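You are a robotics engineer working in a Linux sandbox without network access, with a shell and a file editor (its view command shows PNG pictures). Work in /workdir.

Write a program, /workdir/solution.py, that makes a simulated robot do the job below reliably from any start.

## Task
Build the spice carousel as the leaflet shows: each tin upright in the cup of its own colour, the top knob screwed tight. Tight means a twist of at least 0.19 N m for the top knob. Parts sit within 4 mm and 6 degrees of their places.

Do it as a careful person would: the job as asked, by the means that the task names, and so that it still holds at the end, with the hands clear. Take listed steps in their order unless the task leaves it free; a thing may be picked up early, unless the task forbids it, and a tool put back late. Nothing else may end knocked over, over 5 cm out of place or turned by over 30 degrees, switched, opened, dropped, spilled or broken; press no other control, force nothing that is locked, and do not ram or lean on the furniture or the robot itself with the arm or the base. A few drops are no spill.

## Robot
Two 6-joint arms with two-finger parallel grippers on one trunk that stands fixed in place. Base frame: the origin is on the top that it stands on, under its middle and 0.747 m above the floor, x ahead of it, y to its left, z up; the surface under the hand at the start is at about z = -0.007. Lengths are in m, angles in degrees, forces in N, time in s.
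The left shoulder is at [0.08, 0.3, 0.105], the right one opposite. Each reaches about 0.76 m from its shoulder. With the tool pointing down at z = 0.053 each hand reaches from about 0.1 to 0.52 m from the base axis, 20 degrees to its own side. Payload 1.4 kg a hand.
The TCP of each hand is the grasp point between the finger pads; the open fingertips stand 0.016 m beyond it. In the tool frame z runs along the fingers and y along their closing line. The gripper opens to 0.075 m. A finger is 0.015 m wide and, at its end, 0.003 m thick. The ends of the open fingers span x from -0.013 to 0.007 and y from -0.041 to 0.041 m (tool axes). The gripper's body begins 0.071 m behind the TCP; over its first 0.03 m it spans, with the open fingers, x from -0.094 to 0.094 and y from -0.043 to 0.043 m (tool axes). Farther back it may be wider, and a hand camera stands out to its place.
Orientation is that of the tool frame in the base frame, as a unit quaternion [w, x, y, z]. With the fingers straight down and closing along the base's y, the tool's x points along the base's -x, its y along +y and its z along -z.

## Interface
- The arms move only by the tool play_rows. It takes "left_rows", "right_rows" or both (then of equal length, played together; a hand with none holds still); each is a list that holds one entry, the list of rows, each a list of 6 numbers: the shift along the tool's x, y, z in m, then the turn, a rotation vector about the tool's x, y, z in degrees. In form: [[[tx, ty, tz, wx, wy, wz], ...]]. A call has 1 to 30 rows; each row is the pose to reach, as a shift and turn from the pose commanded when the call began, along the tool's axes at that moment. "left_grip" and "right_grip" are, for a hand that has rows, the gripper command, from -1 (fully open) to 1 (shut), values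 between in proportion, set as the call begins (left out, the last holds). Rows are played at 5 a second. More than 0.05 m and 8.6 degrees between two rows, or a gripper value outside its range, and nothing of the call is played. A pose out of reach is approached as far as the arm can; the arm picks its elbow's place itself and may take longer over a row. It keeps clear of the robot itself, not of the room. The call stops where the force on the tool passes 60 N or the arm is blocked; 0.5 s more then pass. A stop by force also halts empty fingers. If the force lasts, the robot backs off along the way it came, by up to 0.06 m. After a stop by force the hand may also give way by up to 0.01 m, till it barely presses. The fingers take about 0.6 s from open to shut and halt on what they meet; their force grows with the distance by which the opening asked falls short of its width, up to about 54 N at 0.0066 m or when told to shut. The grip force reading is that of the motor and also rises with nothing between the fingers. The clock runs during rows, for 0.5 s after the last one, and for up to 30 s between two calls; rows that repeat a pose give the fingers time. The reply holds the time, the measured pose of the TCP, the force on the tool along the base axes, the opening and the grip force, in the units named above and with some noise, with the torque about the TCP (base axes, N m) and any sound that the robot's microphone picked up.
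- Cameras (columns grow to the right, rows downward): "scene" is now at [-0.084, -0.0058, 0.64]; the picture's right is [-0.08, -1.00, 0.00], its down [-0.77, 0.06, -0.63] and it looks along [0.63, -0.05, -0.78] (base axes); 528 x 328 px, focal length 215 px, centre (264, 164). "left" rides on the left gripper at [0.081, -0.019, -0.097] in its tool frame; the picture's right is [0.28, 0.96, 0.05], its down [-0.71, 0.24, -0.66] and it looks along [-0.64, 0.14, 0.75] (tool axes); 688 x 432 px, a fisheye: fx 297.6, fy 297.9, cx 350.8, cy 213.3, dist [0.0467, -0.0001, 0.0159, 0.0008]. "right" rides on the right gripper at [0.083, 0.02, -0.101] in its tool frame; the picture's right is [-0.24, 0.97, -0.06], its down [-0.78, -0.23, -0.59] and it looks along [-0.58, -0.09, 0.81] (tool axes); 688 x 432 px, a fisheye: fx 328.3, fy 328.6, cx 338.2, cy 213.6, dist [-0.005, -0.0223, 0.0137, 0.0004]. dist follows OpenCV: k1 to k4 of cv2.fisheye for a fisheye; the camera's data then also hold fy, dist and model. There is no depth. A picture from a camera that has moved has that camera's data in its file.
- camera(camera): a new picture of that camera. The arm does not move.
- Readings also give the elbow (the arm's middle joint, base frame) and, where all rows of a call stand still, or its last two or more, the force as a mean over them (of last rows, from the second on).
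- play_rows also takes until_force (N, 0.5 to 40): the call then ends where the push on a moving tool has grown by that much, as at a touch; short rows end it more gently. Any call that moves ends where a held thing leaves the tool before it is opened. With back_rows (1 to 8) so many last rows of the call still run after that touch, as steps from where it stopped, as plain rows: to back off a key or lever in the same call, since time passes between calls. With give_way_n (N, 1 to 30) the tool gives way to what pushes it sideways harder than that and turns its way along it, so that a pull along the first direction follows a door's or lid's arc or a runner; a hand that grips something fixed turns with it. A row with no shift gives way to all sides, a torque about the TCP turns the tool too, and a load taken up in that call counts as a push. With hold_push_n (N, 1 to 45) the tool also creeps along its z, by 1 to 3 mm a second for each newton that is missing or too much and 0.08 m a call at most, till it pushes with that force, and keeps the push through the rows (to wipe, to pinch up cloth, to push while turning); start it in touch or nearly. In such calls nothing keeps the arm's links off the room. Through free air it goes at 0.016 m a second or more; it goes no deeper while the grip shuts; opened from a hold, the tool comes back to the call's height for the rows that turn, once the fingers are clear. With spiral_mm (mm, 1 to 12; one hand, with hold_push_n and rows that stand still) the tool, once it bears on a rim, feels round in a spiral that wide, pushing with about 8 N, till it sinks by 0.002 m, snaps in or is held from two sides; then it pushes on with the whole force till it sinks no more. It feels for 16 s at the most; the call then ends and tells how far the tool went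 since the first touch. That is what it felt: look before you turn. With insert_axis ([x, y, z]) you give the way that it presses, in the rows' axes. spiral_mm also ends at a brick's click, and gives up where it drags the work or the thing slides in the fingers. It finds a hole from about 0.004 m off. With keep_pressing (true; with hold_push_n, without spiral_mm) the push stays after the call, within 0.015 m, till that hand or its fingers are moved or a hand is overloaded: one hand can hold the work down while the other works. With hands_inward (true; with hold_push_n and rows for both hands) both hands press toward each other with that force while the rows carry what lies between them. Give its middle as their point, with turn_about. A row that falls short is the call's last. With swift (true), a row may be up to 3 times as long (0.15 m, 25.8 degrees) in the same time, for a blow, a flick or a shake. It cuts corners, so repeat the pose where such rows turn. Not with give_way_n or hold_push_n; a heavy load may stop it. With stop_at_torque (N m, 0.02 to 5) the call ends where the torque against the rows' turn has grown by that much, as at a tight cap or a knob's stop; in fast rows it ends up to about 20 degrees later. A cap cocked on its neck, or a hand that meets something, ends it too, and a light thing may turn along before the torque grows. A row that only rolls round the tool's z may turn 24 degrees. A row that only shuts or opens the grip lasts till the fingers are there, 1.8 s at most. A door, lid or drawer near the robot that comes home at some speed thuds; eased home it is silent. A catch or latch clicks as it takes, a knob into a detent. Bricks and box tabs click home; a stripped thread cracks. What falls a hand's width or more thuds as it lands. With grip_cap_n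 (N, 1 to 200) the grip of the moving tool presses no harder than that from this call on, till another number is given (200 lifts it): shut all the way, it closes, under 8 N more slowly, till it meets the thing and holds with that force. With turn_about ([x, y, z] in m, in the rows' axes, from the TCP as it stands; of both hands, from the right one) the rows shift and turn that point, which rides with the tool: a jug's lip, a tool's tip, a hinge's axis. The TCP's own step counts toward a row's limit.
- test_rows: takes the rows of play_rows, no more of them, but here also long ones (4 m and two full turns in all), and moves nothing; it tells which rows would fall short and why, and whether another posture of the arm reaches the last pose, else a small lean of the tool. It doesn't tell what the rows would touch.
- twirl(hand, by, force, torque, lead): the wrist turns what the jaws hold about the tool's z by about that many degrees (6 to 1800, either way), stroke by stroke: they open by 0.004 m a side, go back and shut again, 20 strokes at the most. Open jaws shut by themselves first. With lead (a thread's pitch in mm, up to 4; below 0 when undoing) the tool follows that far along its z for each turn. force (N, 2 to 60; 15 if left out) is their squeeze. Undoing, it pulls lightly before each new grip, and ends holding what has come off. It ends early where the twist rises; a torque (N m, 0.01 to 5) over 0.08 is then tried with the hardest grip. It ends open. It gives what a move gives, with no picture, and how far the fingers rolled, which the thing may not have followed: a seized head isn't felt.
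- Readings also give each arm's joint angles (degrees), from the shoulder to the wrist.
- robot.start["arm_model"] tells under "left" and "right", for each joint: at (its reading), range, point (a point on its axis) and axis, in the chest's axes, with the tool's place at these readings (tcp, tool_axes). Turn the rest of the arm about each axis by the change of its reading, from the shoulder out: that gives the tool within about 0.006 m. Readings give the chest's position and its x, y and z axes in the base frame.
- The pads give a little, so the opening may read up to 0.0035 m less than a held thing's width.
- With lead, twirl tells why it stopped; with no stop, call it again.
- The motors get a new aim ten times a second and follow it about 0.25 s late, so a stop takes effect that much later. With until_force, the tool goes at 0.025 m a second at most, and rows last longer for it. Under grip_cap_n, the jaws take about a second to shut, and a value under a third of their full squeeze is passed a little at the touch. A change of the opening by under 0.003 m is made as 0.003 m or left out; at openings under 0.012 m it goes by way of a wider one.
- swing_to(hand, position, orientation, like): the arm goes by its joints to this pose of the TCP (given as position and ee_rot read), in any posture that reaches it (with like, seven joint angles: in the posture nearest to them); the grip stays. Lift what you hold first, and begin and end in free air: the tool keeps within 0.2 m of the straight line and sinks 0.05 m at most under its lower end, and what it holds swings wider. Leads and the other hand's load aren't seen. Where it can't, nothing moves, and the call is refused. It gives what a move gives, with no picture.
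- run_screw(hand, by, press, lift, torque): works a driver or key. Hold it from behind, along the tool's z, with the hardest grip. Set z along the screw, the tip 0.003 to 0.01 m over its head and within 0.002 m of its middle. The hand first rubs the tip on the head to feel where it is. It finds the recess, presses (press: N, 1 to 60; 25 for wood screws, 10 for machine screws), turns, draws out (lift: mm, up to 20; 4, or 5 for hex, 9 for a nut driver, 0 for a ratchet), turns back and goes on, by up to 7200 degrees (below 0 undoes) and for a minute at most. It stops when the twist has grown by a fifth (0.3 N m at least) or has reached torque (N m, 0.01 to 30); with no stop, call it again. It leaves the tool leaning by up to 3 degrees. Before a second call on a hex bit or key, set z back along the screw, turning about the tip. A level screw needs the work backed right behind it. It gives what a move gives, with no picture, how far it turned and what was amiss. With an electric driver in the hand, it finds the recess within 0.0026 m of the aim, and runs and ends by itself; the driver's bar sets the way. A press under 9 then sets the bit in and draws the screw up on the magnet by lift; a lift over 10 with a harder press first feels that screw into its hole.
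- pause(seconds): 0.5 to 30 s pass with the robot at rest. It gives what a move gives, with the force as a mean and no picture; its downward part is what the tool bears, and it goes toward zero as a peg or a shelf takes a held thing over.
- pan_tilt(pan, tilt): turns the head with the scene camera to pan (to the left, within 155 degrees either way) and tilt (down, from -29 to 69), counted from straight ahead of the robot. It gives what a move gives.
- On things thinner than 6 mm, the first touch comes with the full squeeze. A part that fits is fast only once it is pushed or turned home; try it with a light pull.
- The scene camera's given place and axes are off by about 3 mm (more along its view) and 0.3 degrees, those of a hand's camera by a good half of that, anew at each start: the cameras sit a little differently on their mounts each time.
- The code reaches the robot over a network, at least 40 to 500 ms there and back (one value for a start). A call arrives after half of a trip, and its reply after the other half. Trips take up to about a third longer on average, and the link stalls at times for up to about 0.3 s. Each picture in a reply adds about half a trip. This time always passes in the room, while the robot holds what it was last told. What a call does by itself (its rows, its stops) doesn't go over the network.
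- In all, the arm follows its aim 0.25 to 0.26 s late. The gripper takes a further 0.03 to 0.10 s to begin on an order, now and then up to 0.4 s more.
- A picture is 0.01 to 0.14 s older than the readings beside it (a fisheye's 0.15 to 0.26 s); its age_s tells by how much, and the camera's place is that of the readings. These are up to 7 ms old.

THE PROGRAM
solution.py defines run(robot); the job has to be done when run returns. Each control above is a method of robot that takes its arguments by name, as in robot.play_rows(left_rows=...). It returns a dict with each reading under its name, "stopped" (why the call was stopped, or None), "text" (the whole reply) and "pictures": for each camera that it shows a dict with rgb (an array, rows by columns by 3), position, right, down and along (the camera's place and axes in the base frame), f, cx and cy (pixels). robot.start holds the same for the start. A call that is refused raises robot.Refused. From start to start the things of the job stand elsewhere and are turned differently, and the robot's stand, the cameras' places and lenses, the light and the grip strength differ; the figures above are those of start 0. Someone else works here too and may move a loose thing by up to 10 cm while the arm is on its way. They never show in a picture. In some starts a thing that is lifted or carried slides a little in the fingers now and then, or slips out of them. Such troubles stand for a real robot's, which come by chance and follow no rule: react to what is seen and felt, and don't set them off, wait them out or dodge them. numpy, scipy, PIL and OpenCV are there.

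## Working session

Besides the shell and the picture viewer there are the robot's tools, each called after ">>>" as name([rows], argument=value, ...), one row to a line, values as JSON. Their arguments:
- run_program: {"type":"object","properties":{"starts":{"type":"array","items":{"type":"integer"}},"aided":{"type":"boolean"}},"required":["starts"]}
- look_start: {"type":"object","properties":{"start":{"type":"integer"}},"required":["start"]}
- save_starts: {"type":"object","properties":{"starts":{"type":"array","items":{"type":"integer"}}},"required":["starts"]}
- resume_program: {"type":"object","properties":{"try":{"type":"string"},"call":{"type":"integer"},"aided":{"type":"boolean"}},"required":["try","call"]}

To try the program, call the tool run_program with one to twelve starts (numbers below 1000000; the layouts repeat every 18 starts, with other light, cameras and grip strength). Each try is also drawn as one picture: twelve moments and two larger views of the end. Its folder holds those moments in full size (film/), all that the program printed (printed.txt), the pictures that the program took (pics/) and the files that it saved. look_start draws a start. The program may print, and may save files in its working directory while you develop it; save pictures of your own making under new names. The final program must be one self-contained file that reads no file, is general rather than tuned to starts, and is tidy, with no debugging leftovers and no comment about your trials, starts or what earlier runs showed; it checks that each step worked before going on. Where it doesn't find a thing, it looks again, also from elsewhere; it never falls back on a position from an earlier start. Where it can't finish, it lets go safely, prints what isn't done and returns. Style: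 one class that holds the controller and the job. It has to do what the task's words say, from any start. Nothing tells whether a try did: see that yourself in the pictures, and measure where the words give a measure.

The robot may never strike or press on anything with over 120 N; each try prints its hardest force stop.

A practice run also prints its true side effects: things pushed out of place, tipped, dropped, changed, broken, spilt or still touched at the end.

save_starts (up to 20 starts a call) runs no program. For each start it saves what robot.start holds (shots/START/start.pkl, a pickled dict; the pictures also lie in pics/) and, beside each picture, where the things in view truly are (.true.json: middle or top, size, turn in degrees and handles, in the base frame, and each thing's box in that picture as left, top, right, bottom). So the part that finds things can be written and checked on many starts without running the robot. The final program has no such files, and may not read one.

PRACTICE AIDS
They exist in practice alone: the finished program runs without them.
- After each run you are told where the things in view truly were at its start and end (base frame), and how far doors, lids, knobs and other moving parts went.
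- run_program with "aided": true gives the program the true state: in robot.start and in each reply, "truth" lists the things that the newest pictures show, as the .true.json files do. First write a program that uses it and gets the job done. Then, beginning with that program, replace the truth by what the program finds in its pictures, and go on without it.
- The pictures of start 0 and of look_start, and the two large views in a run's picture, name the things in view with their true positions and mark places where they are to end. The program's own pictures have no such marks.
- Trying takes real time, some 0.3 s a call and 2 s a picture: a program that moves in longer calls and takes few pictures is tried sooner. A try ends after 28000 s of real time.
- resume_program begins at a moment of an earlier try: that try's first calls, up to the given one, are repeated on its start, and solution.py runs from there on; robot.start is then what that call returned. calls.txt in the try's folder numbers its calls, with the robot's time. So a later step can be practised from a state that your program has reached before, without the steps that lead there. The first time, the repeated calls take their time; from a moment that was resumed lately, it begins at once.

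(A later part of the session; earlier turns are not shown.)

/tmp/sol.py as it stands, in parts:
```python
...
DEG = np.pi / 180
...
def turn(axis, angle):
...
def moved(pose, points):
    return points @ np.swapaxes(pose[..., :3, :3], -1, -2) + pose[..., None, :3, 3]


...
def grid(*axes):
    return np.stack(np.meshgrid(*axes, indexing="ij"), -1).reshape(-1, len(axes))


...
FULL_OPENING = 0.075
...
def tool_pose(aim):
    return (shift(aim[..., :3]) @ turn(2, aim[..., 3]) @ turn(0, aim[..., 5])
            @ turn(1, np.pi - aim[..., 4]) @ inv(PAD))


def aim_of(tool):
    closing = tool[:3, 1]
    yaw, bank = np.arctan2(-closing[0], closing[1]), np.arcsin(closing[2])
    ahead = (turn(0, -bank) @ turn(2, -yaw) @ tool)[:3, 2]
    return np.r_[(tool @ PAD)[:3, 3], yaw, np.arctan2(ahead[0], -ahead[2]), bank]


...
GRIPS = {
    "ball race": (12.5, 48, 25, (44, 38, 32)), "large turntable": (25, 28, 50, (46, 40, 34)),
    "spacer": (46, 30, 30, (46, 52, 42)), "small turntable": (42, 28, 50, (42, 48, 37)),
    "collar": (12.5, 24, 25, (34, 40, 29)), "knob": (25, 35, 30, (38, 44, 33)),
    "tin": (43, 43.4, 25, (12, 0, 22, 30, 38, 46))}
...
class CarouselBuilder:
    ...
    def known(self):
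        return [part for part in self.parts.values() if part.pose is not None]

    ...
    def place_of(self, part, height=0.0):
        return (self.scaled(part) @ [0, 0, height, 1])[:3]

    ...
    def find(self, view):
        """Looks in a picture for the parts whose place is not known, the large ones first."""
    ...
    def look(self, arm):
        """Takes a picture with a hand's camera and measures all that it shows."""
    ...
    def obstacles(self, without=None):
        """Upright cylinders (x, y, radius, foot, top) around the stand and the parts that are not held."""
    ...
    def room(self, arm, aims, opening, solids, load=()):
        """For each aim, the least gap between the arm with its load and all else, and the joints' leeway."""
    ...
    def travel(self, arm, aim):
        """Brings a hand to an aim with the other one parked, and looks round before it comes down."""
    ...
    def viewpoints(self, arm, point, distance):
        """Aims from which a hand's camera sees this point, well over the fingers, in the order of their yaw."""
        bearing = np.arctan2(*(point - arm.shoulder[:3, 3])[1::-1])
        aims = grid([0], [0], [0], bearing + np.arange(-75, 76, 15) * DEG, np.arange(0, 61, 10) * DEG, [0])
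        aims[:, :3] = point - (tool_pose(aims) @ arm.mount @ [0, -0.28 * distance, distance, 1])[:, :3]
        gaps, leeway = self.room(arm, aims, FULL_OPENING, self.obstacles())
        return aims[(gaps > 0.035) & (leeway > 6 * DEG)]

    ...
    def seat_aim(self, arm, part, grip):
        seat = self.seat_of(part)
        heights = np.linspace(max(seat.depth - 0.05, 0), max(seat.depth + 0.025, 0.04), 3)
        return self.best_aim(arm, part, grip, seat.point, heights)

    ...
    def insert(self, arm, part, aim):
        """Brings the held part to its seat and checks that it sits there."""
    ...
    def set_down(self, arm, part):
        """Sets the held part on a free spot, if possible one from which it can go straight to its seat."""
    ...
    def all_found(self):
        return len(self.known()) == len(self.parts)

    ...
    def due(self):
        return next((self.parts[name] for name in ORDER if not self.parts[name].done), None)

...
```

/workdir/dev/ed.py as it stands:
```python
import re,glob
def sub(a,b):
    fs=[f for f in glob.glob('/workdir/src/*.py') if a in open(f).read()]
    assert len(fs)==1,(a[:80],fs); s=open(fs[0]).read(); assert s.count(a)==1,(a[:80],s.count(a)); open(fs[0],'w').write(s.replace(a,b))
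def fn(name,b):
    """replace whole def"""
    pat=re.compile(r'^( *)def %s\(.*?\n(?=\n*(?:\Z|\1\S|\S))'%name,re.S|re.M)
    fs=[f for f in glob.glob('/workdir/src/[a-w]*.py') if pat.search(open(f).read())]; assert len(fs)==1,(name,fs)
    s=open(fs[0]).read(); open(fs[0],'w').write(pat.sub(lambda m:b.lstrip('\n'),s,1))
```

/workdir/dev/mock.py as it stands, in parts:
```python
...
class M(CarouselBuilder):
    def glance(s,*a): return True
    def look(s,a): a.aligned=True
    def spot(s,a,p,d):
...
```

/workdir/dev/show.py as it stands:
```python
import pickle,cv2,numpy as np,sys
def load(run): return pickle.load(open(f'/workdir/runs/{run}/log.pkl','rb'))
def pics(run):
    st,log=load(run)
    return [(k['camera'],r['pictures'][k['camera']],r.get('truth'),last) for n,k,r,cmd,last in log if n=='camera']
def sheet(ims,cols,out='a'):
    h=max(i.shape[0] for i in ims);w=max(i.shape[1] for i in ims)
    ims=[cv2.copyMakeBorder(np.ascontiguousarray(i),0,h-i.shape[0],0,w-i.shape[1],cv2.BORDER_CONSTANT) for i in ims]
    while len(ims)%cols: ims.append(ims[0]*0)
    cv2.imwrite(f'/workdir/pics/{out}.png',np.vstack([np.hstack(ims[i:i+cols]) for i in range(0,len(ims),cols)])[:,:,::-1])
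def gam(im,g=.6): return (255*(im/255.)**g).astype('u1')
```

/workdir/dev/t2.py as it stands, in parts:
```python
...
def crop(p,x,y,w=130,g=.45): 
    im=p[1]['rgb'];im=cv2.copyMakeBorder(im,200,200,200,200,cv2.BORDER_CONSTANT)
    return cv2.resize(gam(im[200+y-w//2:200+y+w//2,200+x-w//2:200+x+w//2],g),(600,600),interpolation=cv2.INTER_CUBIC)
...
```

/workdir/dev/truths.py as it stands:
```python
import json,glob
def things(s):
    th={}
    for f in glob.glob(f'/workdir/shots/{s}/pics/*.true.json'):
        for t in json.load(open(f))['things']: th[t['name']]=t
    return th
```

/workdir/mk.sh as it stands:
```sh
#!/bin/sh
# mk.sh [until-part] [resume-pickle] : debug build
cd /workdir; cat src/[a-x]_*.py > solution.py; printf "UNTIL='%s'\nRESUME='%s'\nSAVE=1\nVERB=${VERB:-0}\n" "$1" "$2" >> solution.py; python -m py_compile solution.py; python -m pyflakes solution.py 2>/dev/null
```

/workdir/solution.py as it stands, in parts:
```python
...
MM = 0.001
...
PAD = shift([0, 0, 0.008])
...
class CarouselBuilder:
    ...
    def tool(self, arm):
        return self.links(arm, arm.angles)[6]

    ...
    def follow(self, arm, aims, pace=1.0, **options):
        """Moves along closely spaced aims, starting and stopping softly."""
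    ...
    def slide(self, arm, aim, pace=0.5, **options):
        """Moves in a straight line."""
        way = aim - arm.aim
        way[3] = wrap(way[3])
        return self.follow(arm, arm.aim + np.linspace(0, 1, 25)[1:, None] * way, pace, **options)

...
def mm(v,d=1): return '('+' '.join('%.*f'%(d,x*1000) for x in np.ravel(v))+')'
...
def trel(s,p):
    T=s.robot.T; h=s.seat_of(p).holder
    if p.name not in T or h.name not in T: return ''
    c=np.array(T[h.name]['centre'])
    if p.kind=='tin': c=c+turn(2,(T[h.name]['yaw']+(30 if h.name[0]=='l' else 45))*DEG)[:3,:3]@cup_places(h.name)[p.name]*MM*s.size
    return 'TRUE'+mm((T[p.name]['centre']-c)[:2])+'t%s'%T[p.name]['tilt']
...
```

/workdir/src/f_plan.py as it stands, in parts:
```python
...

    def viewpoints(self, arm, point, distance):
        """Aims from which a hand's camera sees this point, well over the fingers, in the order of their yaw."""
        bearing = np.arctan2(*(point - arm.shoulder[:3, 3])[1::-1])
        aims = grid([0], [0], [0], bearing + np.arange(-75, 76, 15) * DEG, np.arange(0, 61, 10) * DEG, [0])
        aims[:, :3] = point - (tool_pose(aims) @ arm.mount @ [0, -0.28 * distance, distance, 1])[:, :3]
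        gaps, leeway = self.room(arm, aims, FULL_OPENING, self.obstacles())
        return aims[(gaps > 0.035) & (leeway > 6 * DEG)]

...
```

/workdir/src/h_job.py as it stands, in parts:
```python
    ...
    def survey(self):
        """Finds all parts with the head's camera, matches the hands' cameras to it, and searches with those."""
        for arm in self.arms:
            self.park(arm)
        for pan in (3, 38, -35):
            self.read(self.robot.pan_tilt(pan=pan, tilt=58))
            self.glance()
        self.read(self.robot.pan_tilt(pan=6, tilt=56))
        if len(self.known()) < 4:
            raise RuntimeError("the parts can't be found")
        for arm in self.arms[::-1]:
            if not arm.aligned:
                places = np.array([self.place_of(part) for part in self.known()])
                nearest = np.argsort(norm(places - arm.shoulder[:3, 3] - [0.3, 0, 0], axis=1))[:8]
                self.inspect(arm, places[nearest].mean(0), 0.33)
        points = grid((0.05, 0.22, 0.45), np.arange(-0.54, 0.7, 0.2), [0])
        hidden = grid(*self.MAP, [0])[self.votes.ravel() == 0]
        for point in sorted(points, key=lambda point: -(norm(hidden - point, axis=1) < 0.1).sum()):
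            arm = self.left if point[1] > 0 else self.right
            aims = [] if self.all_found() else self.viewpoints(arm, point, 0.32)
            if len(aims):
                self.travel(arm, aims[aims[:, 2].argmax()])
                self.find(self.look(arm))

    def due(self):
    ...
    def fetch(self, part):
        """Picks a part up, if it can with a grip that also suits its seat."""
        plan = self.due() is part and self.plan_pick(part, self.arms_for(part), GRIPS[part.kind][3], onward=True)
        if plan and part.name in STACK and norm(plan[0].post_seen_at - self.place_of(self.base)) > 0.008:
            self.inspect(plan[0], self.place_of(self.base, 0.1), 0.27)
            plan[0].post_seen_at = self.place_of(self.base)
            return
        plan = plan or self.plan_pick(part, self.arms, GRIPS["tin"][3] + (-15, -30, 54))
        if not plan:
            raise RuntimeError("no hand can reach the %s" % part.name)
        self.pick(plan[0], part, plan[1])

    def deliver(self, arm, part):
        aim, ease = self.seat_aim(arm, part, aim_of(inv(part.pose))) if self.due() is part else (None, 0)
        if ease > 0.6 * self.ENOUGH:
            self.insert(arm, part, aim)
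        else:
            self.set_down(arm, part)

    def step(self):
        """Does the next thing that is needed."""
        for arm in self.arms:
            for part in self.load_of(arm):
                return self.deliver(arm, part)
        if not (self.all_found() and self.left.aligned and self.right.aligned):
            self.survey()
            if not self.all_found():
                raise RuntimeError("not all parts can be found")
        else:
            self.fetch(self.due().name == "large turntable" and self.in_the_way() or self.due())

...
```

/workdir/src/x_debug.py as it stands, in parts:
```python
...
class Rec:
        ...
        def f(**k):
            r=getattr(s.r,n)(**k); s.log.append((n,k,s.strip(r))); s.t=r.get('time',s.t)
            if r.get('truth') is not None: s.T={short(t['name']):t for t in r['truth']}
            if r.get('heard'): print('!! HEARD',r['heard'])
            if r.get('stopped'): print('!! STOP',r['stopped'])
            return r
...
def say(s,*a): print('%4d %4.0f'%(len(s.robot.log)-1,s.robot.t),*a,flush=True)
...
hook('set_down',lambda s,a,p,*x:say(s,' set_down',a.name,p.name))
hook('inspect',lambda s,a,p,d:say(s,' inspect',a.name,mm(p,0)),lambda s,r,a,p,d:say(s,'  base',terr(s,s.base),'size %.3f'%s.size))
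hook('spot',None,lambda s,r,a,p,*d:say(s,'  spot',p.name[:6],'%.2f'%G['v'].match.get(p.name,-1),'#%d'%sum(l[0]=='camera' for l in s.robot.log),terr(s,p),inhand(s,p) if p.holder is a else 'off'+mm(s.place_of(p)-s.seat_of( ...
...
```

```bash
cd /workdir; head -30 runs/015_start20/out.txt | cut -c1-200; tail -2 runs/015_start20/out.txt; head -24 runs/015_start19/out.txt | cut -c1-200; tail -2 runs/015_start19/out.txt; ls runs/015_start19/pics | head -20
```

```text
   4    7 STEP ball race size 1.000 cpu 0
  15   36  inspect right (408 -169 0)
  20   47   together right paprika True 0.77
  28   64   base E(1.7 5.0 1.9)t0 size 1.002
  28   64  inspect left (279 192 0)
  33   84   low scene {'ball race': 0.11} of 15
  35   87   together left paprika True 0.78
  39   92   low left {'garlic': 0.42, 'collar': 0.41} of 13
  43   98   low left {'ball race': 0.32, 'large turntable': 0.23} of 13
  43   98   base E(2.2 4.1 1.4)t0 size 1.000
  43   98 STEP ball race size 1.000 cpu 6
  43   98  pick left ball race (141 359 12)(-30 -30 0)
  48  107   spot ball r 0.90 #17 E(1.9 1.5 3.6)t0 
  50  110   spot ball r 0.89 #18 E(1.9 1.5 3.5)t0 
  55  118   held w (-1.8) lag (3.5 -0.6 -5.0)
  55  118 STEP ball race size 1.000 cpu 7
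  55  118  insert left ball race (329 168 30)(100 -30 -0)
Trying again: there is no free way for the left hand
  55  118 STEP ball race size 1.000 cpu 7
  55  118  insert left ball race (329 168 30)(100 -30 -0)
Trying again: there is no free way for the left hand
  55  118 STEP ball race size 1.000 cpu 7
  55  118  insert left ball race (329 168 30)(100 -30 -0)
Trying again: there is no free way for the left hand
  55  118 STEP ball race size 1.000 cpu 7
  55  118  insert left ball race (329 168 30)(100 -30 -0)
Trying again: there is no free way for the left hand
  55  118 STEP ball race size 1.000 cpu 8
  55  118  insert left ball race (329 168 30)(100 -30 -0)
Trying again: there is no free way for the left hand
Not done: ball race, large turntable, paprika, cinnamon, turmeric, poppy, oregano, garlic, spacer, small turntable, cumin, pepper, sumac, ginger, collar, knob
END real 100 sim 132 cpu 9
   4    7 STEP ball race size 1.000 cpu 0
  15   35  inspect right (353 -155 0)
  20   46   together right paprika True 0.66
  28   59   low right {'pepper': 0.0, 'large turntable': 0.35} of 17
  28   59   base E(-9.3 -0.9 3.9)t0 size 1.024
  28   59  inspect left (300 218 0)
  28   59   base E(-9.3 -0.9 3.9)t0 size 1.024
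  28   59 STEP ball race size 1.024 cpu 5
  37   77  inspect left (301 218 0)
  37   77   base E(-9.1 -1.1 4.1)t0 size 1.023
  37   77 STEP ball race size 1.023 cpu 5
  44   85  inspect left (301 217 0)
  44   85   base E(-9.0 -1.2 4.1)t0 size 1.023
  44   85 STEP ball race size 1.023 cpu 6
  51   93  inspect left (301 217 0)
  51   93   base E(-8.9 -1.3 4.2)t0 size 1.023
  51   93 STEP ball race size 1.023 cpu 6
  58  101  inspect left (301 217 0)
  58  101   base E(-8.8 -1.4 4.2)t0 size 1.023
  58  101 STEP ball race size 1.023 cpu 7
  65  108  inspect left (301 217 0)
  65  108   base E(-8.8 -1.4 4.3)t0 size 1.023
  65  108 STEP ball race size 1.023 cpu 8
  72  116  inspect left (301 217 0)
Not done: ball race, large turntable, paprika, cinnamon, turmeric, poppy, oregano, garlic, spacer, small turntable, cumin, pepper, sumac, ginger, collar, knob
END real 116 sim 171 cpu 12
000_left.json
000_left.png
000_right.json
000_right.png
000_scene.json
000_scene.png
013_scene.json
013_scene.png
015_scene.json
015_scene.png
017_scene.json
017_scene.png
022_scene.json
022_scene.png
024_right.json
024_right.png
027_scene.json
027_scene.png
029_right.json
029_right.png
```

```bash
cd /workdir/dev && python - <<'E'
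from ed import *
fn('viewpoints','''
    def viewpoint(self, arm, point, distance, side):
        """An aim from which a hand's camera sees a point over the fingers, as near this side as can be, or None."""
        bearing = np.arctan2(*(point - arm.shoulder[:3, 3])[1::-1])
        yaw, pitch, share = grid(np.arange(-90, 91, 15), np.arange(-20, 61, 10), (1, 0.85, 0.7, 0.55)).T
        aims = np.c_[np.zeros((len(yaw), 3)), bearing + yaw * DEG, pitch * DEG, 0 * yaw]
        sight = np.outer(share * distance, [0, -0.28, 1])
        aims[:, :3] = point - moved(tool_pose(aims) @ arm.mount, sight[:, None])[:, 0]
        gaps, leeway = self.room(arm, aims, FULL_OPENING, self.obstacles())
        free = (gaps > 0.035) & (leeway > 6 * DEG)
        return aims[free][(abs(yaw - side) - 70 * share + 0.1 * abs(pitch - 30))[free].argmin()] if free.any() else None
''')
fn('inspect','''
    def inspect(self, arm, point, distance, sides):
        """Looks at a point with a hand's camera from these sides (degrees)."""
        for side in sides:
            aim = self.viewpoint(arm, point, distance, side)
            if aim is not None:
                self.travel(arm, aim)
                view = self.look(arm)
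                if arm.aligned:
                    self.find(view)
''')
sub('''                places = np.array([self.place_of(part) for part in self.known()])
                nearest = np.argsort(norm(places - arm.shoulder[:3, 3] - [0.3, 0, 0], axis=1))[:8]
                self.inspect(arm, places[nearest].mean(0), 0.33)
''','''                foot = arm.shoulder[:3, 3] * [1, 1, 0]
                way = np.mean([self.place_of(part) for part in self.known()], 0) - foot
                for bearing, side in ((0, 0), (-20, 25), (25, -25)):
                    self.inspect(arm, foot + turn(2, bearing * DEG)[:3, :3] @ way * 0.36 / norm(way), 0.33, [side])
''')
sub('''            arm = self.left if point[1] > 0 else self.right
            aims = [] if self.all_found() else self.viewpoints(arm, point, 0.32)
            if len(aims):
                self.travel(arm, aims[aims[:, 2].argmax()])
                self.find(self.look(arm))
''','''            if not self.all_found():
                self.inspect(self.left if point[1] > 0 else self.right, point, 0.3, [0])
''')
sub("self.place_of(self.base, 0.1), 0.27)","self.place_of(self.base, 0.11), 0.25, (-50, 50))")
fn('deliver','''
    def deliver(self, arm, part):
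        grip = aim_of(inv(part.pose))
        if self.due() is part and abs(grip[4] / DEG - np.array(GRIPS[part.kind][3])).min() < 12:
            aim, ease = self.seat_aim(arm, part, grip)
            if ease > 0.6 * self.ENOUGH:
                return self.insert(arm, part, aim)
        self.set_down(arm, part)
''')
E
cd ..; VERB=1 sh mk.sh turmeric
```

```text
(no output)
```

>>> run_program(starts=[20,19], aided=true)

```text
start 20: the program ran to its end; ended at 36 s after 15 calls; force stops 0; side effects: none; picture: runs/016_start20/film.png
truly, at the start (base frame, m): carousel base middle [0.326, 0.165, 0.096], turned -75.0 degrees; paprika tin middle [0.389, -0.085, 0.02], turned 47.0 degrees; turmeric tin middle [0.396, 0.051, 0.02], turned 82.0 degrees; oregano tin middle [0.313, 0.002, 0.02], turned 18.0 degrees; cinnamon tin middle [0.306, -0.358, 0.02], turned -129.0 degrees; poppy tin middle [0.222, -0.049, 0.02], turned -39.0 degrees; garlic tin middle [0.555, -0.15, 0.02], turned 161.0 degrees; large turntable middle [0.303, 0.607, 0.011], turned -172.0 degrees; cumin tin middle [0.111, 0.01, 0.02], turned -36.0 degrees; sumac tin middle [0.25, -0.117, 0.02], turned 59.0 degrees; pepper tin middle [0.11, -0.151, 0.02], turned 19.0 degrees; ginger tin middle [0.474, -0.262, 0.02], turned -118.0 degrees; small turntable middle [0.405, 0.362, 0.021], turned -77.0 degrees; spacer column middle [0.457, -0.192, 0.021], turned -61.0 degrees; brass collar middle [0.464, -0.07, -0.001], turned -91.0 degrees; top knob middle [0.356, -0.169, 0.01], turned -63.0 degrees
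truly, at the end (base frame, m): carousel base middle [0.326, 0.165, 0.096], turned -75.0 degrees; ball race middle [0.139, 0.358, -0.001], turned 84.0 degrees; paprika tin middle [0.389, -0.085, 0.02], turned 47.0 degrees; turmeric tin middle [0.396, 0.051, 0.02], turned 82.0 degrees; oregano tin middle [0.313, 0.002, 0.02], turned 18.0 degrees; cinnamon tin middle [0.306, -0.358, 0.02], turned -129.0 degrees; poppy tin middle [0.222, -0.049, 0.02], turned -39.0 degrees; garlic tin middle [0.555, -0.15, 0.02], turned 161.0 degrees; large turntable middle [0.303, 0.607, 0.011], turned -172.0 degrees; cumin tin middle [0.111, 0.01, 0.02], turned -36.0 degrees; sumac tin middle [0.25, -0.117, 0.02], turned 59.0 degrees; pepper tin middle [0.11, -0.151, 0.02], turned 19.0 degrees; ginger tin middle [0.474, -0.262, 0.02], turned -118.0 degrees; small turntable middle [0.405, 0.362, 0.021], turned -77.0 degrees; spacer column middle [0.457, -0.192, 0.021], turned -61.0 degrees; brass collar middle [0.464, -0.07, -0.001], turned -91.0 degrees

start 19: the program ran to its end; ended at 35 s after 15 calls; force stops 0; side effects: none; picture: runs/016_start19/film.png
truly, at the start (base frame, m): carousel base middle [0.284, 0.168, 0.097], turned -93.0 degrees; ball race middle [0.469, 0.22, -0.003], turned -26.0 degrees; paprika tin middle [0.433, -0.02, 0.019], turned -55.0 degrees; turmeric tin middle [0.255, -0.047, 0.019], turned -97.0 degrees; oregano tin middle [0.493, -0.056, 0.019], turned -48.0 degrees; cinnamon tin middle [0.393, -0.103, 0.019], turned -137.0 degrees; poppy tin middle [0.29, -0.247, 0.019], turned -95.0 degrees; garlic tin middle [0.152, 0.215, 0.019], turned -1.0 degrees; large turntable middle [0.161, 0.553, 0.009], turned -177.0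 degrees; cumin tin middle [0.534, -0.263, 0.019], turned 16.0 degrees; sumac tin middle [0.31, -0.38, 0.019], turned -111.0 degrees; pepper tin middle [0.488, 0.082, 0.019], turned -127.0 degrees; ginger tin middle [0.136, 0.128, 0.019], turned 92.0 degrees; small turntable middle [0.431, 0.358, 0.02], turned -107.0 degrees; spacer column middle [0.203, -0.146, 0.02], turned 117.0 degrees; brass collar middle [0.364, 0.036, -0.003], turned -143.0 degrees
truly, at the end (base frame, m): carousel base middle [0.284, 0.168, 0.097], turned -93.0 degrees; ball race middle [0.469, 0.22, -0.003], turned -26.0 degrees; paprika tin middle [0.433, -0.02, 0.019], turned -55.0 degrees; turmeric tin middle [0.255, -0.047, 0.019], turned -97.0 degrees; oregano tin middle [0.493, -0.056, 0.019], turned -48.0 degrees; cinnamon tin middle [0.393, -0.103, 0.019], turned -137.0 degrees; poppy tin middle [0.29, -0.247, 0.019], turned -95.0 degrees; garlic tin middle [0.152, 0.215, 0.019], turned -1.0 degrees; large turntable middle [0.161, 0.553, 0.009], turned -177.0 degrees; cumin tin middle [0.534, -0.263, 0.019], turned 16.0 degrees; sumac tin middle [0.31, -0.38, 0.019], turned -111.0 degrees; pepper tin middle [0.488, 0.082, 0.019], turned -127.0 degrees; ginger tin middle [0.136, 0.128, 0.019], turned 92.0 degrees; small turntable middle [0.431, 0.358, 0.02], turned -107.0 degrees; spacer column middle [0.203, -0.146, 0.02], turned 117.0 degrees; brass collar middle [0.364, 0.036, -0.003], turned -143.0 degrees
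```

```bash
cd /workdir; head -120 runs/016_start19/out.txt | cut -c1-160
```

```text
   4    7 STEP ball race size 1.000 cpu 0
Traceback (most recent call last):
  File "solution.py", line 1486, in run
    s.build()
    ~~~~~~~^^
  File "solution.py", line 1408, in build
    self.step()
    ~~~~~~~~~^^
  File "solution.py", line 1453, in g
    r=f(s,*a,**k)
  File "solution.py", line 1391, in step
    self.survey()
    ~~~~~~~~~~~^^
  File "solution.py", line 1339, in survey
    self.inspect(arm, foot + turn(2, bearing * DEG)[:3, :3] @ way * 0.36 / norm(way), 0.33, [side])
    ~~~~~~~~~~~~^^^^^^^^^^^^^^^^^^^^^^^^^^^^^^^^^^^^^^^^^^^^^^^^^^^^^^^^^^^^^^^^^^^^^^^^^^^^^^^^^^^
  File "solution.py", line 1452, in g
    if pre: pre(s,*a,**k)
            ~~~^^^^^^^^^^
TypeError: <lambda>() takes 4 positional arguments but 5 were given
END real 20 sim 35 cpu 3
```

```bash
cd /workdir/dev && python - <<'E'
from ed import *
sub("lambda s,a,p,d:say(s,' inspect'","lambda s,a,p,*d:say(s,' inspect'")
sub("lambda s,r,a,p,d:say(s,'  base'","lambda s,r,a,p,*d:say(s,'  base'")
sub('''        if pre: pre(s,*a,**k)
        r=f(s,*a,**k)
        if post: post(s,r,*a,**k)
''','''        try: pre and pre(s,*a,**k)
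        except Exception as e: print('hook',name,repr(e))
        r=f(s,*a,**k)
        try: post and post(s,r,*a,**k)
        except Exception as e: print('hook',name,repr(e))
''')
E
sed -i 's/^    def look(s,a): a.aligned=True/&\n    def find(s,*a): pass/' mock.py; python mock.py 0 0 2; cd ..; wc -l src/* | tr -s ' \n' ' '; VERB=1 sh mk.sh turmeric
```

```text
2 [33. 16.] 9s sim 1159 502 balL44>54:0 turL12* larL46>54:0 papL22 cinR30 turL12 popL12 oreL12 garR22 spaR52>52:0 smaL42>42:0 cumL38 pepL22 sumR38 ginR12* ginL46 colL34 knoL38 ['']
 207 src/a_head.py 154 src/a_shapes.py 49 src/b_init.py 129 src/c_motion.py 234 src/d_track.py 161 src/e_find.py 131 src/f_plan.py 242 src/g_hand.py 111 src/h_job.py 73 src/x_debug.py 1491 total 
```

>>> run_program(starts=[20,19], aided=true)

```text
start 20: the program ran to its end; ended at 377 s after 169 calls; force stops 0; side effects: none; picture: runs/017_start20/film.png
truly, at the start (base frame, m): carousel base middle [0.326, 0.165, 0.096], turned -75.0 degrees; paprika tin middle [0.389, -0.085, 0.02], turned 47.0 degrees; turmeric tin middle [0.396, 0.051, 0.02], turned 82.0 degrees; oregano tin middle [0.313, 0.002, 0.02], turned 18.0 degrees; cinnamon tin middle [0.306, -0.358, 0.02], turned -129.0 degrees; poppy tin middle [0.222, -0.049, 0.02], turned -39.0 degrees; garlic tin middle [0.555, -0.15, 0.02], turned 161.0 degrees; large turntable middle [0.303, 0.607, 0.011], turned -172.0 degrees; cumin tin middle [0.111, 0.01, 0.02], turned -36.0 degrees; sumac tin middle [0.25, -0.117, 0.02], turned 59.0 degrees; pepper tin middle [0.11, -0.151, 0.02], turned 19.0 degrees; ginger tin middle [0.474, -0.262, 0.02], turned -118.0 degrees; small turntable middle [0.405, 0.362, 0.021], turned -77.0 degrees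; spacer column middle [0.457, -0.192, 0.021], turned -61.0 degrees; brass collar middle [0.464, -0.07, -0.001], turned -91.0 degrees; top knob middle [0.356, -0.169, 0.01], turned -63.0 degrees
truly, at the end (base frame, m): carousel base middle [0.326, 0.165, 0.096], turned -75.0 degrees; ball race middle [0.326, 0.165, 0.189], turned 111.0 degrees; paprika tin middle [0.389, -0.085, 0.02], turned 47.0 degrees; turmeric tin middle [0.396, 0.051, 0.02], turned 82.0 degrees; oregano tin middle [0.313, 0.002, 0.02], turned 18.0 degrees; cinnamon tin middle [0.306, -0.358, 0.02], turned -129.0 degrees; poppy tin middle [0.222, -0.049, 0.02], turned -39.0 degrees; garlic tin middle [0.555, -0.15, 0.02], turned 161.0 degrees; large turntable middle [0.303, 0.607, 0.011], turned -172.0 degrees; cumin tin middle [0.111, 0.01, 0.02], turned -36.0 degrees; sumac tin middle [0.25, -0.117, 0.02], turned 59.0 degrees; pepper tin middle [0.11, -0.151, 0.02], turned 19.0 degrees; ginger tin middle [0.474, -0.262, 0.02], turned -118.0 degrees; small turntable middle [0.405, 0.362, 0.021], turned -77.0 degrees; spacer column middle [0.457, -0.192, 0.021], turned -61.0 degrees; brass collar middle [0.464, -0.07, -0.001], turned -91.0 degrees

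start 19: the program ran to its end; ended at 295 s after 128 calls; force stops 0; side effects: none; picture: runs/017_start19/film.png
truly, at the start (base frame, m): carousel base middle [0.284, 0.168, 0.097], turned -93.0 degrees; ball race middle [0.469, 0.22, -0.003], turned -26.0 degrees; paprika tin middle [0.433, -0.02, 0.019], turned -55.0 degrees; turmeric tin middle [0.255, -0.047, 0.019], turned -97.0 degrees; oregano tin middle [0.493, -0.056, 0.019], turned -48.0 degrees; cinnamon tin middle [0.393, -0.103, 0.019], turned -137.0 degrees; poppy tin middle [0.29, -0.247, 0.019], turned -95.0 degrees; garlic tin middle [0.152, 0.215, 0.019], turned -1.0 degrees; large turntable middle [0.161, 0.553, 0.009], turned -177.0 degrees; cumin tin middle [0.534, -0.263, 0.019], turned 16.0 degrees; sumac tin middle [0.31, -0.38, 0.019], turned -111.0 degrees; pepper tin middle [0.488, 0.082, 0.019], turned -127.0 degrees; ginger tin middle [0.136, 0.128, 0.019], turned 92.0 degrees; small turntable middle [0.431, 0.358, 0.02], turned -107.0 degrees; spacer column middle [0.203, -0.146, 0.02], turned 117.0 degrees; brass collar middle [0.364, 0.036, -0.003], turned -143.0 degrees
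truly, at the end (base frame, m): carousel base middle [0.284, 0.168, 0.097], turned -93.0 degrees; ball race middle [0.284, 0.168, 0.193], turned -30.0 degrees; paprika tin middle [0.433, -0.02, 0.019], turned -55.0 degrees; turmeric tin middle [0.255, -0.047, 0.019], turned -97.0 degrees; oregano tin middle [0.493, -0.056, 0.019], turned -48.0 degrees; cinnamon tin middle [0.393, -0.103, 0.019], turned -137.0 degrees; poppy tin middle [0.29, -0.247, 0.019], turned -95.0 degrees; garlic tin middle [0.152, 0.215, 0.019], turned -1.0 degrees; large turntable middle [0.161, 0.553, 0.009], turned -177.0 degrees; cumin tin middle [0.534, -0.263, 0.019], turned 16.0 degrees; sumac tin middle [0.31, -0.38, 0.019], turned -111.0 degrees; pepper tin middle [0.488, 0.082, 0.019], turned -127.0 degrees; ginger tin middle [0.136, 0.128, 0.019], turned 92.0 degrees; small turntable middle [0.431, 0.358, 0.02], turned -107.0 degrees; spacer column middle [0.203, -0.146, 0.02], turned 117.0 degrees; brass collar middle [0.364, 0.036, -0.003], turned -143.0 degrees
```

```bash
cd /workdir; head -120 runs/017_start19/out.txt | cut -c1-160
```

```text
   4    7 STEP ball race size 1.000 cpu 0
  15   35  inspect right (278 -14 0)
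  18   45   low scene {'poppy': 0.38, 'cumin': -0.02} of 17
  18   45   together scene poppy False 0.38
  20   47   together right paprika True 0.68
  20   47   base E(-9.2 -1.0 3.8)t0 size 1.025
  20   47  inspect right (363 -106 0)
  24   53   base E(-9.5 -0.9 4.3)t0 size 1.024
  24   53  inspect right (137 52 0)
  28   59   low right {'ball race': 0.33, 'large turntable': 0.24} of 16
  28   59   base E(-9.3 -0.8 4.6)t0 size 1.024
  28   59  inspect left (307 38 0)
  35   85   together left paprika True 0.69
  35   85   base E(-9.2 -0.8 4.7)t0 size 1.024
  35   85  inspect left (202 -31 0)
  37   89   low scene {'paprika': 0.1, 'oregano': 0.14, 'pepper': 0.1} of 13
  37   89   together scene paprika False 0.10
  37   89   together scene oregano False 0.14
  37   89   low scene {'paprika': 0.1, 'oregano': 0.14, 'pepper': 0.1} of 13
  37   89   glance: moved; unknown ['oregano']
Trying again: something has been moved
  37   89 STEP ball race size 1.024 cpu 6
  46  110 STEP ball race size 1.023 cpu 7
  46  110  inspect left (275 167 113)
  51  121   low left {'base': 0.37} of 14
  55  128   base E(-9.0 -1.2 5.9)t0 size 1.023
  55  128 STEP ball race size 1.023 cpu 8
  55  128  pick left ball race (456 218 12)(-30 44 0)
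  60  136   spot ball r 0.68 #21 E(-12.6 -2.0 5.3)t0 
  63  139   low left {'small turntable': 0.0} of 5
  63  139   spot ball r 0.55 #22 E(-12.5 -1.9 5.1)t0 
  68  148   held w (-1.7) lag (-5.7 0.1 -11.7)
  68  148 STEP ball race size 1.023 cpu 8
  68  148  insert left ball race (274 167 30)(-30 44 0)
  72  154   spot ball r 0.75 #24 E(-7.4 -2.3 1.8)t2 (-4 -0 12)(-0 44 -0)
  76  159   creep 4 lag (-0.1 -0.2 0.3) TRUE(-1.0 1.0)t0
  77  161    h (181.6) depth (9.7) lag (0.4 -0.1 -0.7) F [-0.3, 0.0, -1.7]
  78  163    h (176.1) depth (15.3) lag (0.9 -0.7 12.5) F [-3.1, 2.3, 4.6]
  78  163    wiggle
  80  170    h (175.4) depth (15.9) lag (1.2 -0.5 11.9) F [-2.2, 0.9, 2.8]
  80  170    wiggle
  83  182    h (174.3) depth (17.0) lag (1.2 -0.7 10.8) F [-2.2, -0.2, 3.8]
  83  182    wiggle
  86  196    h (173.6) depth (17.7) lag (1.1 -0.3 10.1) F [-1.7, 0.0, 2.9]
  86  196    wiggle
  92  216   low left {'base': 0.33} of 10
  92  216   together left ball race False -1.00
  92  216   spot ball r -1.00 #25 E(-8.9 -1.3 -172.4)t2 off(0.0 0.0 -0.0)0.0
Trying again: the ball race can't be seen in its place
  93  217 STEP ball race size 1.023 cpu 9
  93  217  pick left ball race (275 167 31)(-50 54 0)
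  96  221   low scene {'ball race': 0.11} of 17
  98  224   low left {'ball race': 0.12} of 11
  98  224   together left ball race False 0.12
  98  224   spot ball r 0.12 #27 E(-8.7 -2.3 -172.4)t3 off(0.0 0.0 0.0)0.0
Trying again: the ball race is not where it was
  98  224 STEP ball race size 1.023 cpu 9
 102  236   low scene {'ball race': 0.42} of 17
 106  241   low scene {'ball race': 0.02} of 16
 106  241   together scene ball race False 0.02
 106  241   low scene {'ball race': 0.36} of 16
 106  241   glance: moved; unknown ['ball race']
 107  243  inspect right (50 -340 0)
 107  243   base E(-8.7 -1.9 4.0)t0 size 1.023
 107  243  inspect left (50 260 0)
 107  243   base E(-8.7 -1.9 4.0)t0 size 1.023
 107  243  inspect right (50 -540 0)
 109  247   low scene {'sumac': 0.01} of 16
 109  247   low scene {'sumac': 0.01, 'ball race': 0.38} of 17
 111  250   base E(-8.7 -1.9 4.0)t0 size 1.023
 111  250  inspect left (50 460 0)
 114  258   low scene {'ball race': 0.39} of 17
 116  262   base E(-8.7 -2.0 4.1)t0 size 1.022
 116  262  inspect left (50 660 0)
 118  266   low scene {'ball race': 0.38} of 16
 120  269   base E(-8.7 -1.9 4.3)t0 size 1.022
 120  269  inspect left (50 60 0)
 123  277   low scene {'ball race': 0.38} of 16
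 125  279   low left {'poppy': 0.42, 'cumin': 0.04, 'base': 0.41} of 13
 125  279   low left {'poppy': 0.42, 'cumin': 0.04, 'base': 0.41} of 14
 125  279   base E(-8.7 -1.9 4.3)t0 size 1.023
 125  279 STEP ball race size 1.023 cpu 13
Trying again: no hand can reach the ball race
 125  279 STEP ball race size 1.023 cpu 13
Trying again: no hand can reach the ball race
 125  279 STEP ball race size 1.023 cpu 13
Trying again: no hand can reach the ball race
 125  279 STEP ball race size 1.023 cpu 13
Trying again: no hand can reach the ball race
 125  279 STEP ball race size 1.023 cpu 13
Trying again: no hand can reach the ball race
 125  279 STEP ball race size 1.023 cpu 13
Trying again: no hand can reach the ball race
 125  279 STEP ball race size 1.023 cpu 13
Trying again: no hand can reach the ball race
Not done: ball race, large turntable, paprika, cinnamon, turmeric, poppy, oregano, garlic, spacer, small turntable, cumin, pepper, sumac, ginger, collar, knob
END real 203 sim 295 cpu 13
```

```bash
cd /workdir; grep -A14 "insert left ball" runs/017_start20/out.txt | head -16 | cut -c1-140; cat > dev/v.py <<'E'
# v.py run n1 n2 ... : sheet of the n-th camera pictures (optional crop x0,y0,x1,y1,scale)
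import sys,glob,cv2
from show import *
a=sys.argv[2:]; crop=[float(x) for x in a.pop().split(',')] if ',' in a[-1] else None
ims=[]
for run in sys.argv[1].split('+'):
  F=sorted(glob.glob('/workdir/runs/%s/pics/*.png'%run.replace('_','_start')),key=lambda f:int(f.split('/')[-1].split('_')[0]))[3:]
  for n in a:
    im=gam(cv2.imread(F[int(n)-(int(n)>0)])[:,:,::-1],.7)
    if crop: im=cv2.resize(im[int(crop[1]):int(crop[3]),int(crop[0]):int(crop[2])],None,fx=crop[4],fy=crop[4],interpolation=cv2.INTER_CUBIC if crop[4]>1 else cv2.INTER_AREA)
    ims.append(im)
sheet(ims,max(1,min(len(ims),1400//ims[0].shape[1])))
E
cd dev; python v.py 017_19 24 25 27 12; python - <<'E'
import pickle
L=pickle.load(open('/workdir/runs/017_start19/log.pkl','rb'))
for i in range(76,93):
    n,k,r=L[i]; t=[t for t in r.get('truth') or [] if t['name']=='ball race']
    print(i,n,len(k.get('left_rows',[[]])[0]),r.get('left_position'),t and (t[0]['centre'],t[0]['tilt']))
E
```

```text
  92  182  insert left ball race (328 169 30)(-30 38 -0)
  96  190   spot ball r 0.81 #32 E(2.5 4.0 1.1)t2 (-1 -1 11)(0 38 -0)
 100  196   creep 4 lag (0.2 -0.4 -0.6) TRUE(1.0 1.0)t0
 101  198    h (178.9) depth (8.6) lag (0.7 -0.2 0.4) F [0.7, -0.6, -0.4]
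 102  200    h (175.1) depth (12.4) lag (0.7 0.4 15.7) F [-3.0, 1.0, 5.9]
 102  200    wiggle
 104  208    h (175.0) depth (12.5) lag (0.9 0.4 15.6) F [-3.2, 1.3, 6.0]
 104  208    wiggle
 107  219    h (175.1) depth (12.3) lag (0.9 -0.5 15.7) F [-1.8, 0.5, 5.0]
 107  219    wiggle
 110  233    h (174.7) depth (12.8) lag (1.1 -0.9 15.3) F [-1.5, 1.5, 4.0]
 110  233    wiggle
 116  253   low left {'base': 0.37} of 8
 116  253   together left ball race False -1.00
 116  253   spot ball r -1.00 #33 E(1.8 4.1 -169.5)t9 off(0.0 0.0 -0.0)0.0
76 play_rows 2 [0.2782, 0.1747, 0.2279] ([0.283, 0.169, 0.215], 0)
77 play_rows 6 [0.2786, 0.1747, 0.2139] ([0.283, 0.168, 0.201], 1)
78 play_rows 5 [0.2788, 0.1742, 0.208] ([0.284, 0.168, 0.196], 2)
79 play_rows 29 [0.2791, 0.1743, 0.2074] ([0.284, 0.168, 0.195], 2)
80 play_rows 2 [0.2791, 0.1743, 0.2074] ([0.284, 0.168, 0.195], 2)
81 play_rows 22 [0.2787, 0.1738, 0.2063] ([0.284, 0.168, 0.194], 3)
82 play_rows 22 [0.2792, 0.1741, 0.2063] ([0.284, 0.168, 0.194], 2)
83 play_rows 2 [0.2792, 0.1741, 0.2063] ([0.284, 0.168, 0.194], 2)
84 play_rows 29 [0.2786, 0.1737, 0.2057] ([0.284, 0.168, 0.194], 3)
85 play_rows 29 [0.279, 0.1745, 0.2056] ([0.284, 0.168, 0.193], 2)
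86 play_rows 2 [0.279, 0.1745, 0.2056] ([0.284, 0.168, 0.193], 2)
87 play_rows 24 [0.2795, 0.1736, 0.2058] ([0.284, 0.168, 0.193], 2)
88 play_rows 24 [0.2785, 0.1738, 0.2048] ([0.284, 0.168, 0.193], 5)
89 play_rows 24 [0.2792, 0.1742, 0.2049] ([0.284, 0.168, 0.193], 2)
90 play_rows 1 [0.2789, 0.174, 0.2051] ([0.284, 0.168, 0.193], 2)
91 play_rows 6 [0.2815, 0.1732, 0.2301] ([0.284, 0.168, 0.193], 2)
92 camera 0 None ([0.284, 0.168, 0.193], 2)
```

View /workdir/pics/a.png

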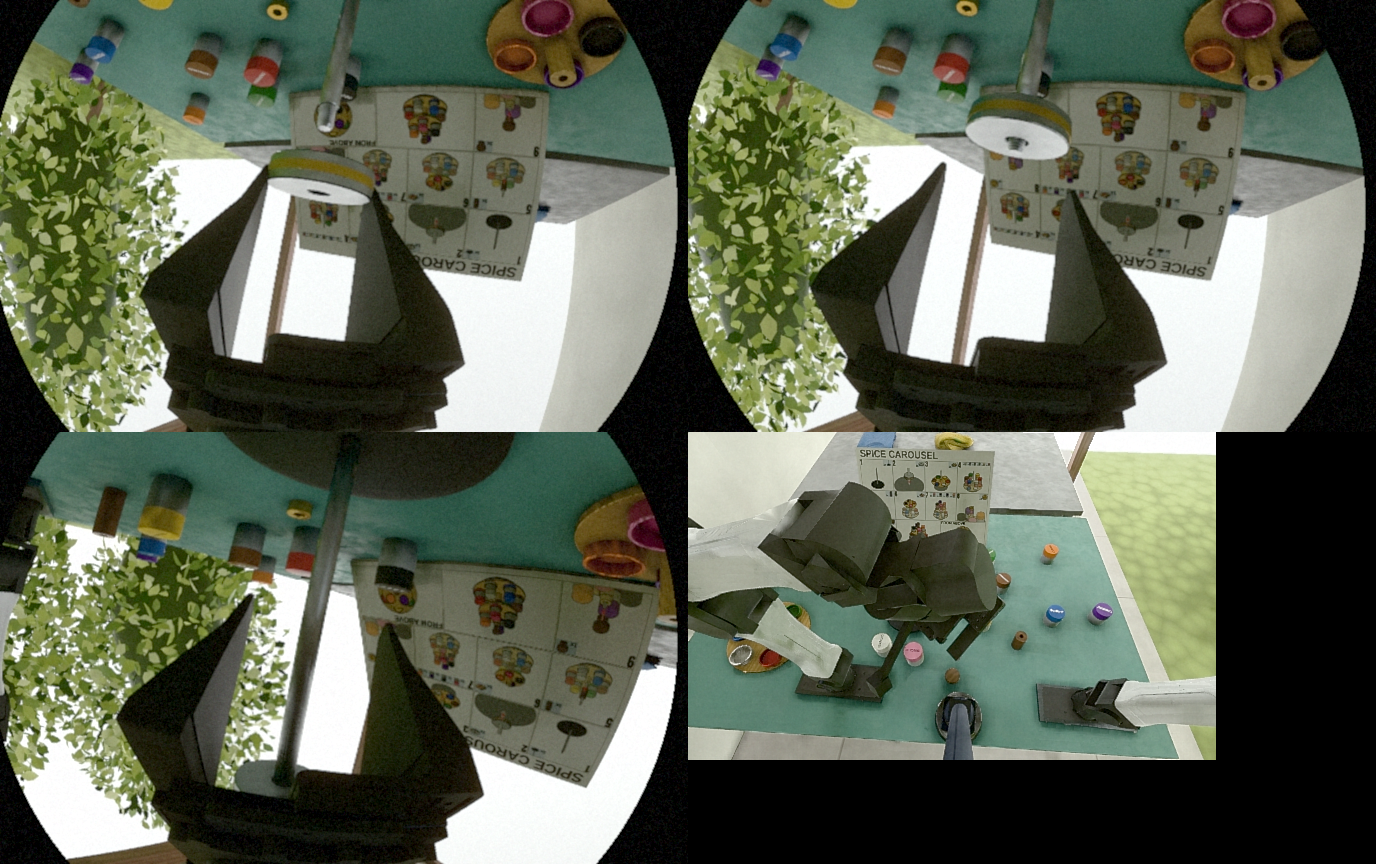

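```bash
cd /workdir; sed -n '67,70p' runs/017_start19/calls.txt | cut -c1-100; sh mk.sh "large turntable" /workdir/runs/017_start19/st0068.pkl; cat >> solution.py <<'E'
def lower(s,a,p,h):
    c=a.aim.copy(); R=turn(2,c[3])[:3,:3]; p0=(s.tool(a)@PAD)[:3,3]
    def rep(t): print(t,mm(R.T@((s.tool(a)@PAD)[:3,3]-p0)),'est',mm(R.T@(s.place_of(p)-s.place_of(s.base,.205))),trel(s,p),s.reply['left_ft_force'])
    def probe():
      for d in ((1,0),(-1,0),(0,1),(0,-1)):
        for r in (2,4,7):
            s.slide(a,c+np.r_[R@[*d,0]*r*MM,0,0,0],.1); rep((d,r))
        s.slide(a,c,.1); rep('c')
    rep('0'); probe()
    for k in range(8):
        t=np.linspace(0,1,60)[1:]; ang=t*np.pi+k; r=4*MM*np.sin(t*2*np.pi*3)
        s.follow(a,a.aim+np.c_[r*np.cos(ang),r*np.sin(ang),-2*MM*t,0*t,0*t,0*t],.065); rep('ros')
    c=a.aim.copy(); probe()
    raise KeyboardInterrupt
CarouselBuilder.lower=lower
E
```

```text
67 145.8 s play_rows
68 148.1 s play_rows
69 152.2 s play_rows
70 152.4 s camera
```

>>> resume_program(try="017_start19", call=68, aided=true)

```text
start 19: the program ran to its end; ended at 255 s after 48 calls; force stops 0; side effects: wj spice race is still touched; picture: runs/018_start19/film.png
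truly, at the start (base frame, m): carousel base middle [0.284, 0.168, 0.097], turned -93.0 degrees; ball race middle [0.469, 0.22, -0.003], turned -26.0 degrees; paprika tin middle [0.433, -0.02, 0.019], turned -55.0 degrees; turmeric tin middle [0.255, -0.047, 0.019], turned -97.0 degrees; oregano tin middle [0.493, -0.056, 0.019], turned -48.0 degrees; cinnamon tin middle [0.393, -0.103, 0.019], turned -137.0 degrees; poppy tin middle [0.29, -0.247, 0.019], turned -95.0 degrees; garlic tin middle [0.152, 0.215, 0.019], turned -1.0 degrees; large turntable middle [0.161, 0.553, 0.009], turned -177.0 degrees; cumin tin middle [0.534, -0.263, 0.019], turned 16.0 degrees; sumac tin middle [0.31, -0.38, 0.019], turned -111.0 degrees; pepper tin middle [0.488, 0.082, 0.019], turned -127.0 degrees; ginger tin middle [0.136, 0.128, 0.019], turned 92.0 degrees; small turntable middle [0.431, 0.358, 0.02], turned -107.0 degrees; spacer column middle [0.203, -0.146, 0.02], turned 117.0 degrees; brass collar middle [0.364, 0.036, -0.003], turned -143.0 degrees
truly, at the end (base frame, m): carousel base middle [0.284, 0.168, 0.097], turned -93.0 degrees; ball race middle [0.284, 0.168, 0.195], turned -29.0 degrees; paprika tin middle [0.433, -0.02, 0.019], turned -55.0 degrees; turmeric tin middle [0.255, -0.047, 0.019], turned -97.0 degrees; oregano tin middle [0.493, -0.056, 0.019], turned -48.0 degrees; cinnamon tin middle [0.393, -0.103, 0.019], turned -137.0 degrees; poppy tin middle [0.29, -0.247, 0.019], turned -95.0 degrees; garlic tin middle [0.152, 0.215, 0.019], turned -1.0 degrees; large turntable middle [0.161, 0.553, 0.009], turned -177.0 degrees; cumin tin middle [0.534, -0.263, 0.019], turned 16.0 degrees; sumac tin middle [0.31, -0.38, 0.019], turned -111.0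 degrees; pepper tin middle [0.488, 0.082, 0.019], turned -127.0 degrees; ginger tin middle [0.136, 0.128, 0.019], turned 92.0 degrees; small turntable middle [0.431, 0.358, 0.02], turned -107.0 degrees; spacer column middle [0.203, -0.146, 0.02], turned 117.0 degrees; brass collar middle [0.364, 0.036, -0.003], turned -143.0 degrees
```

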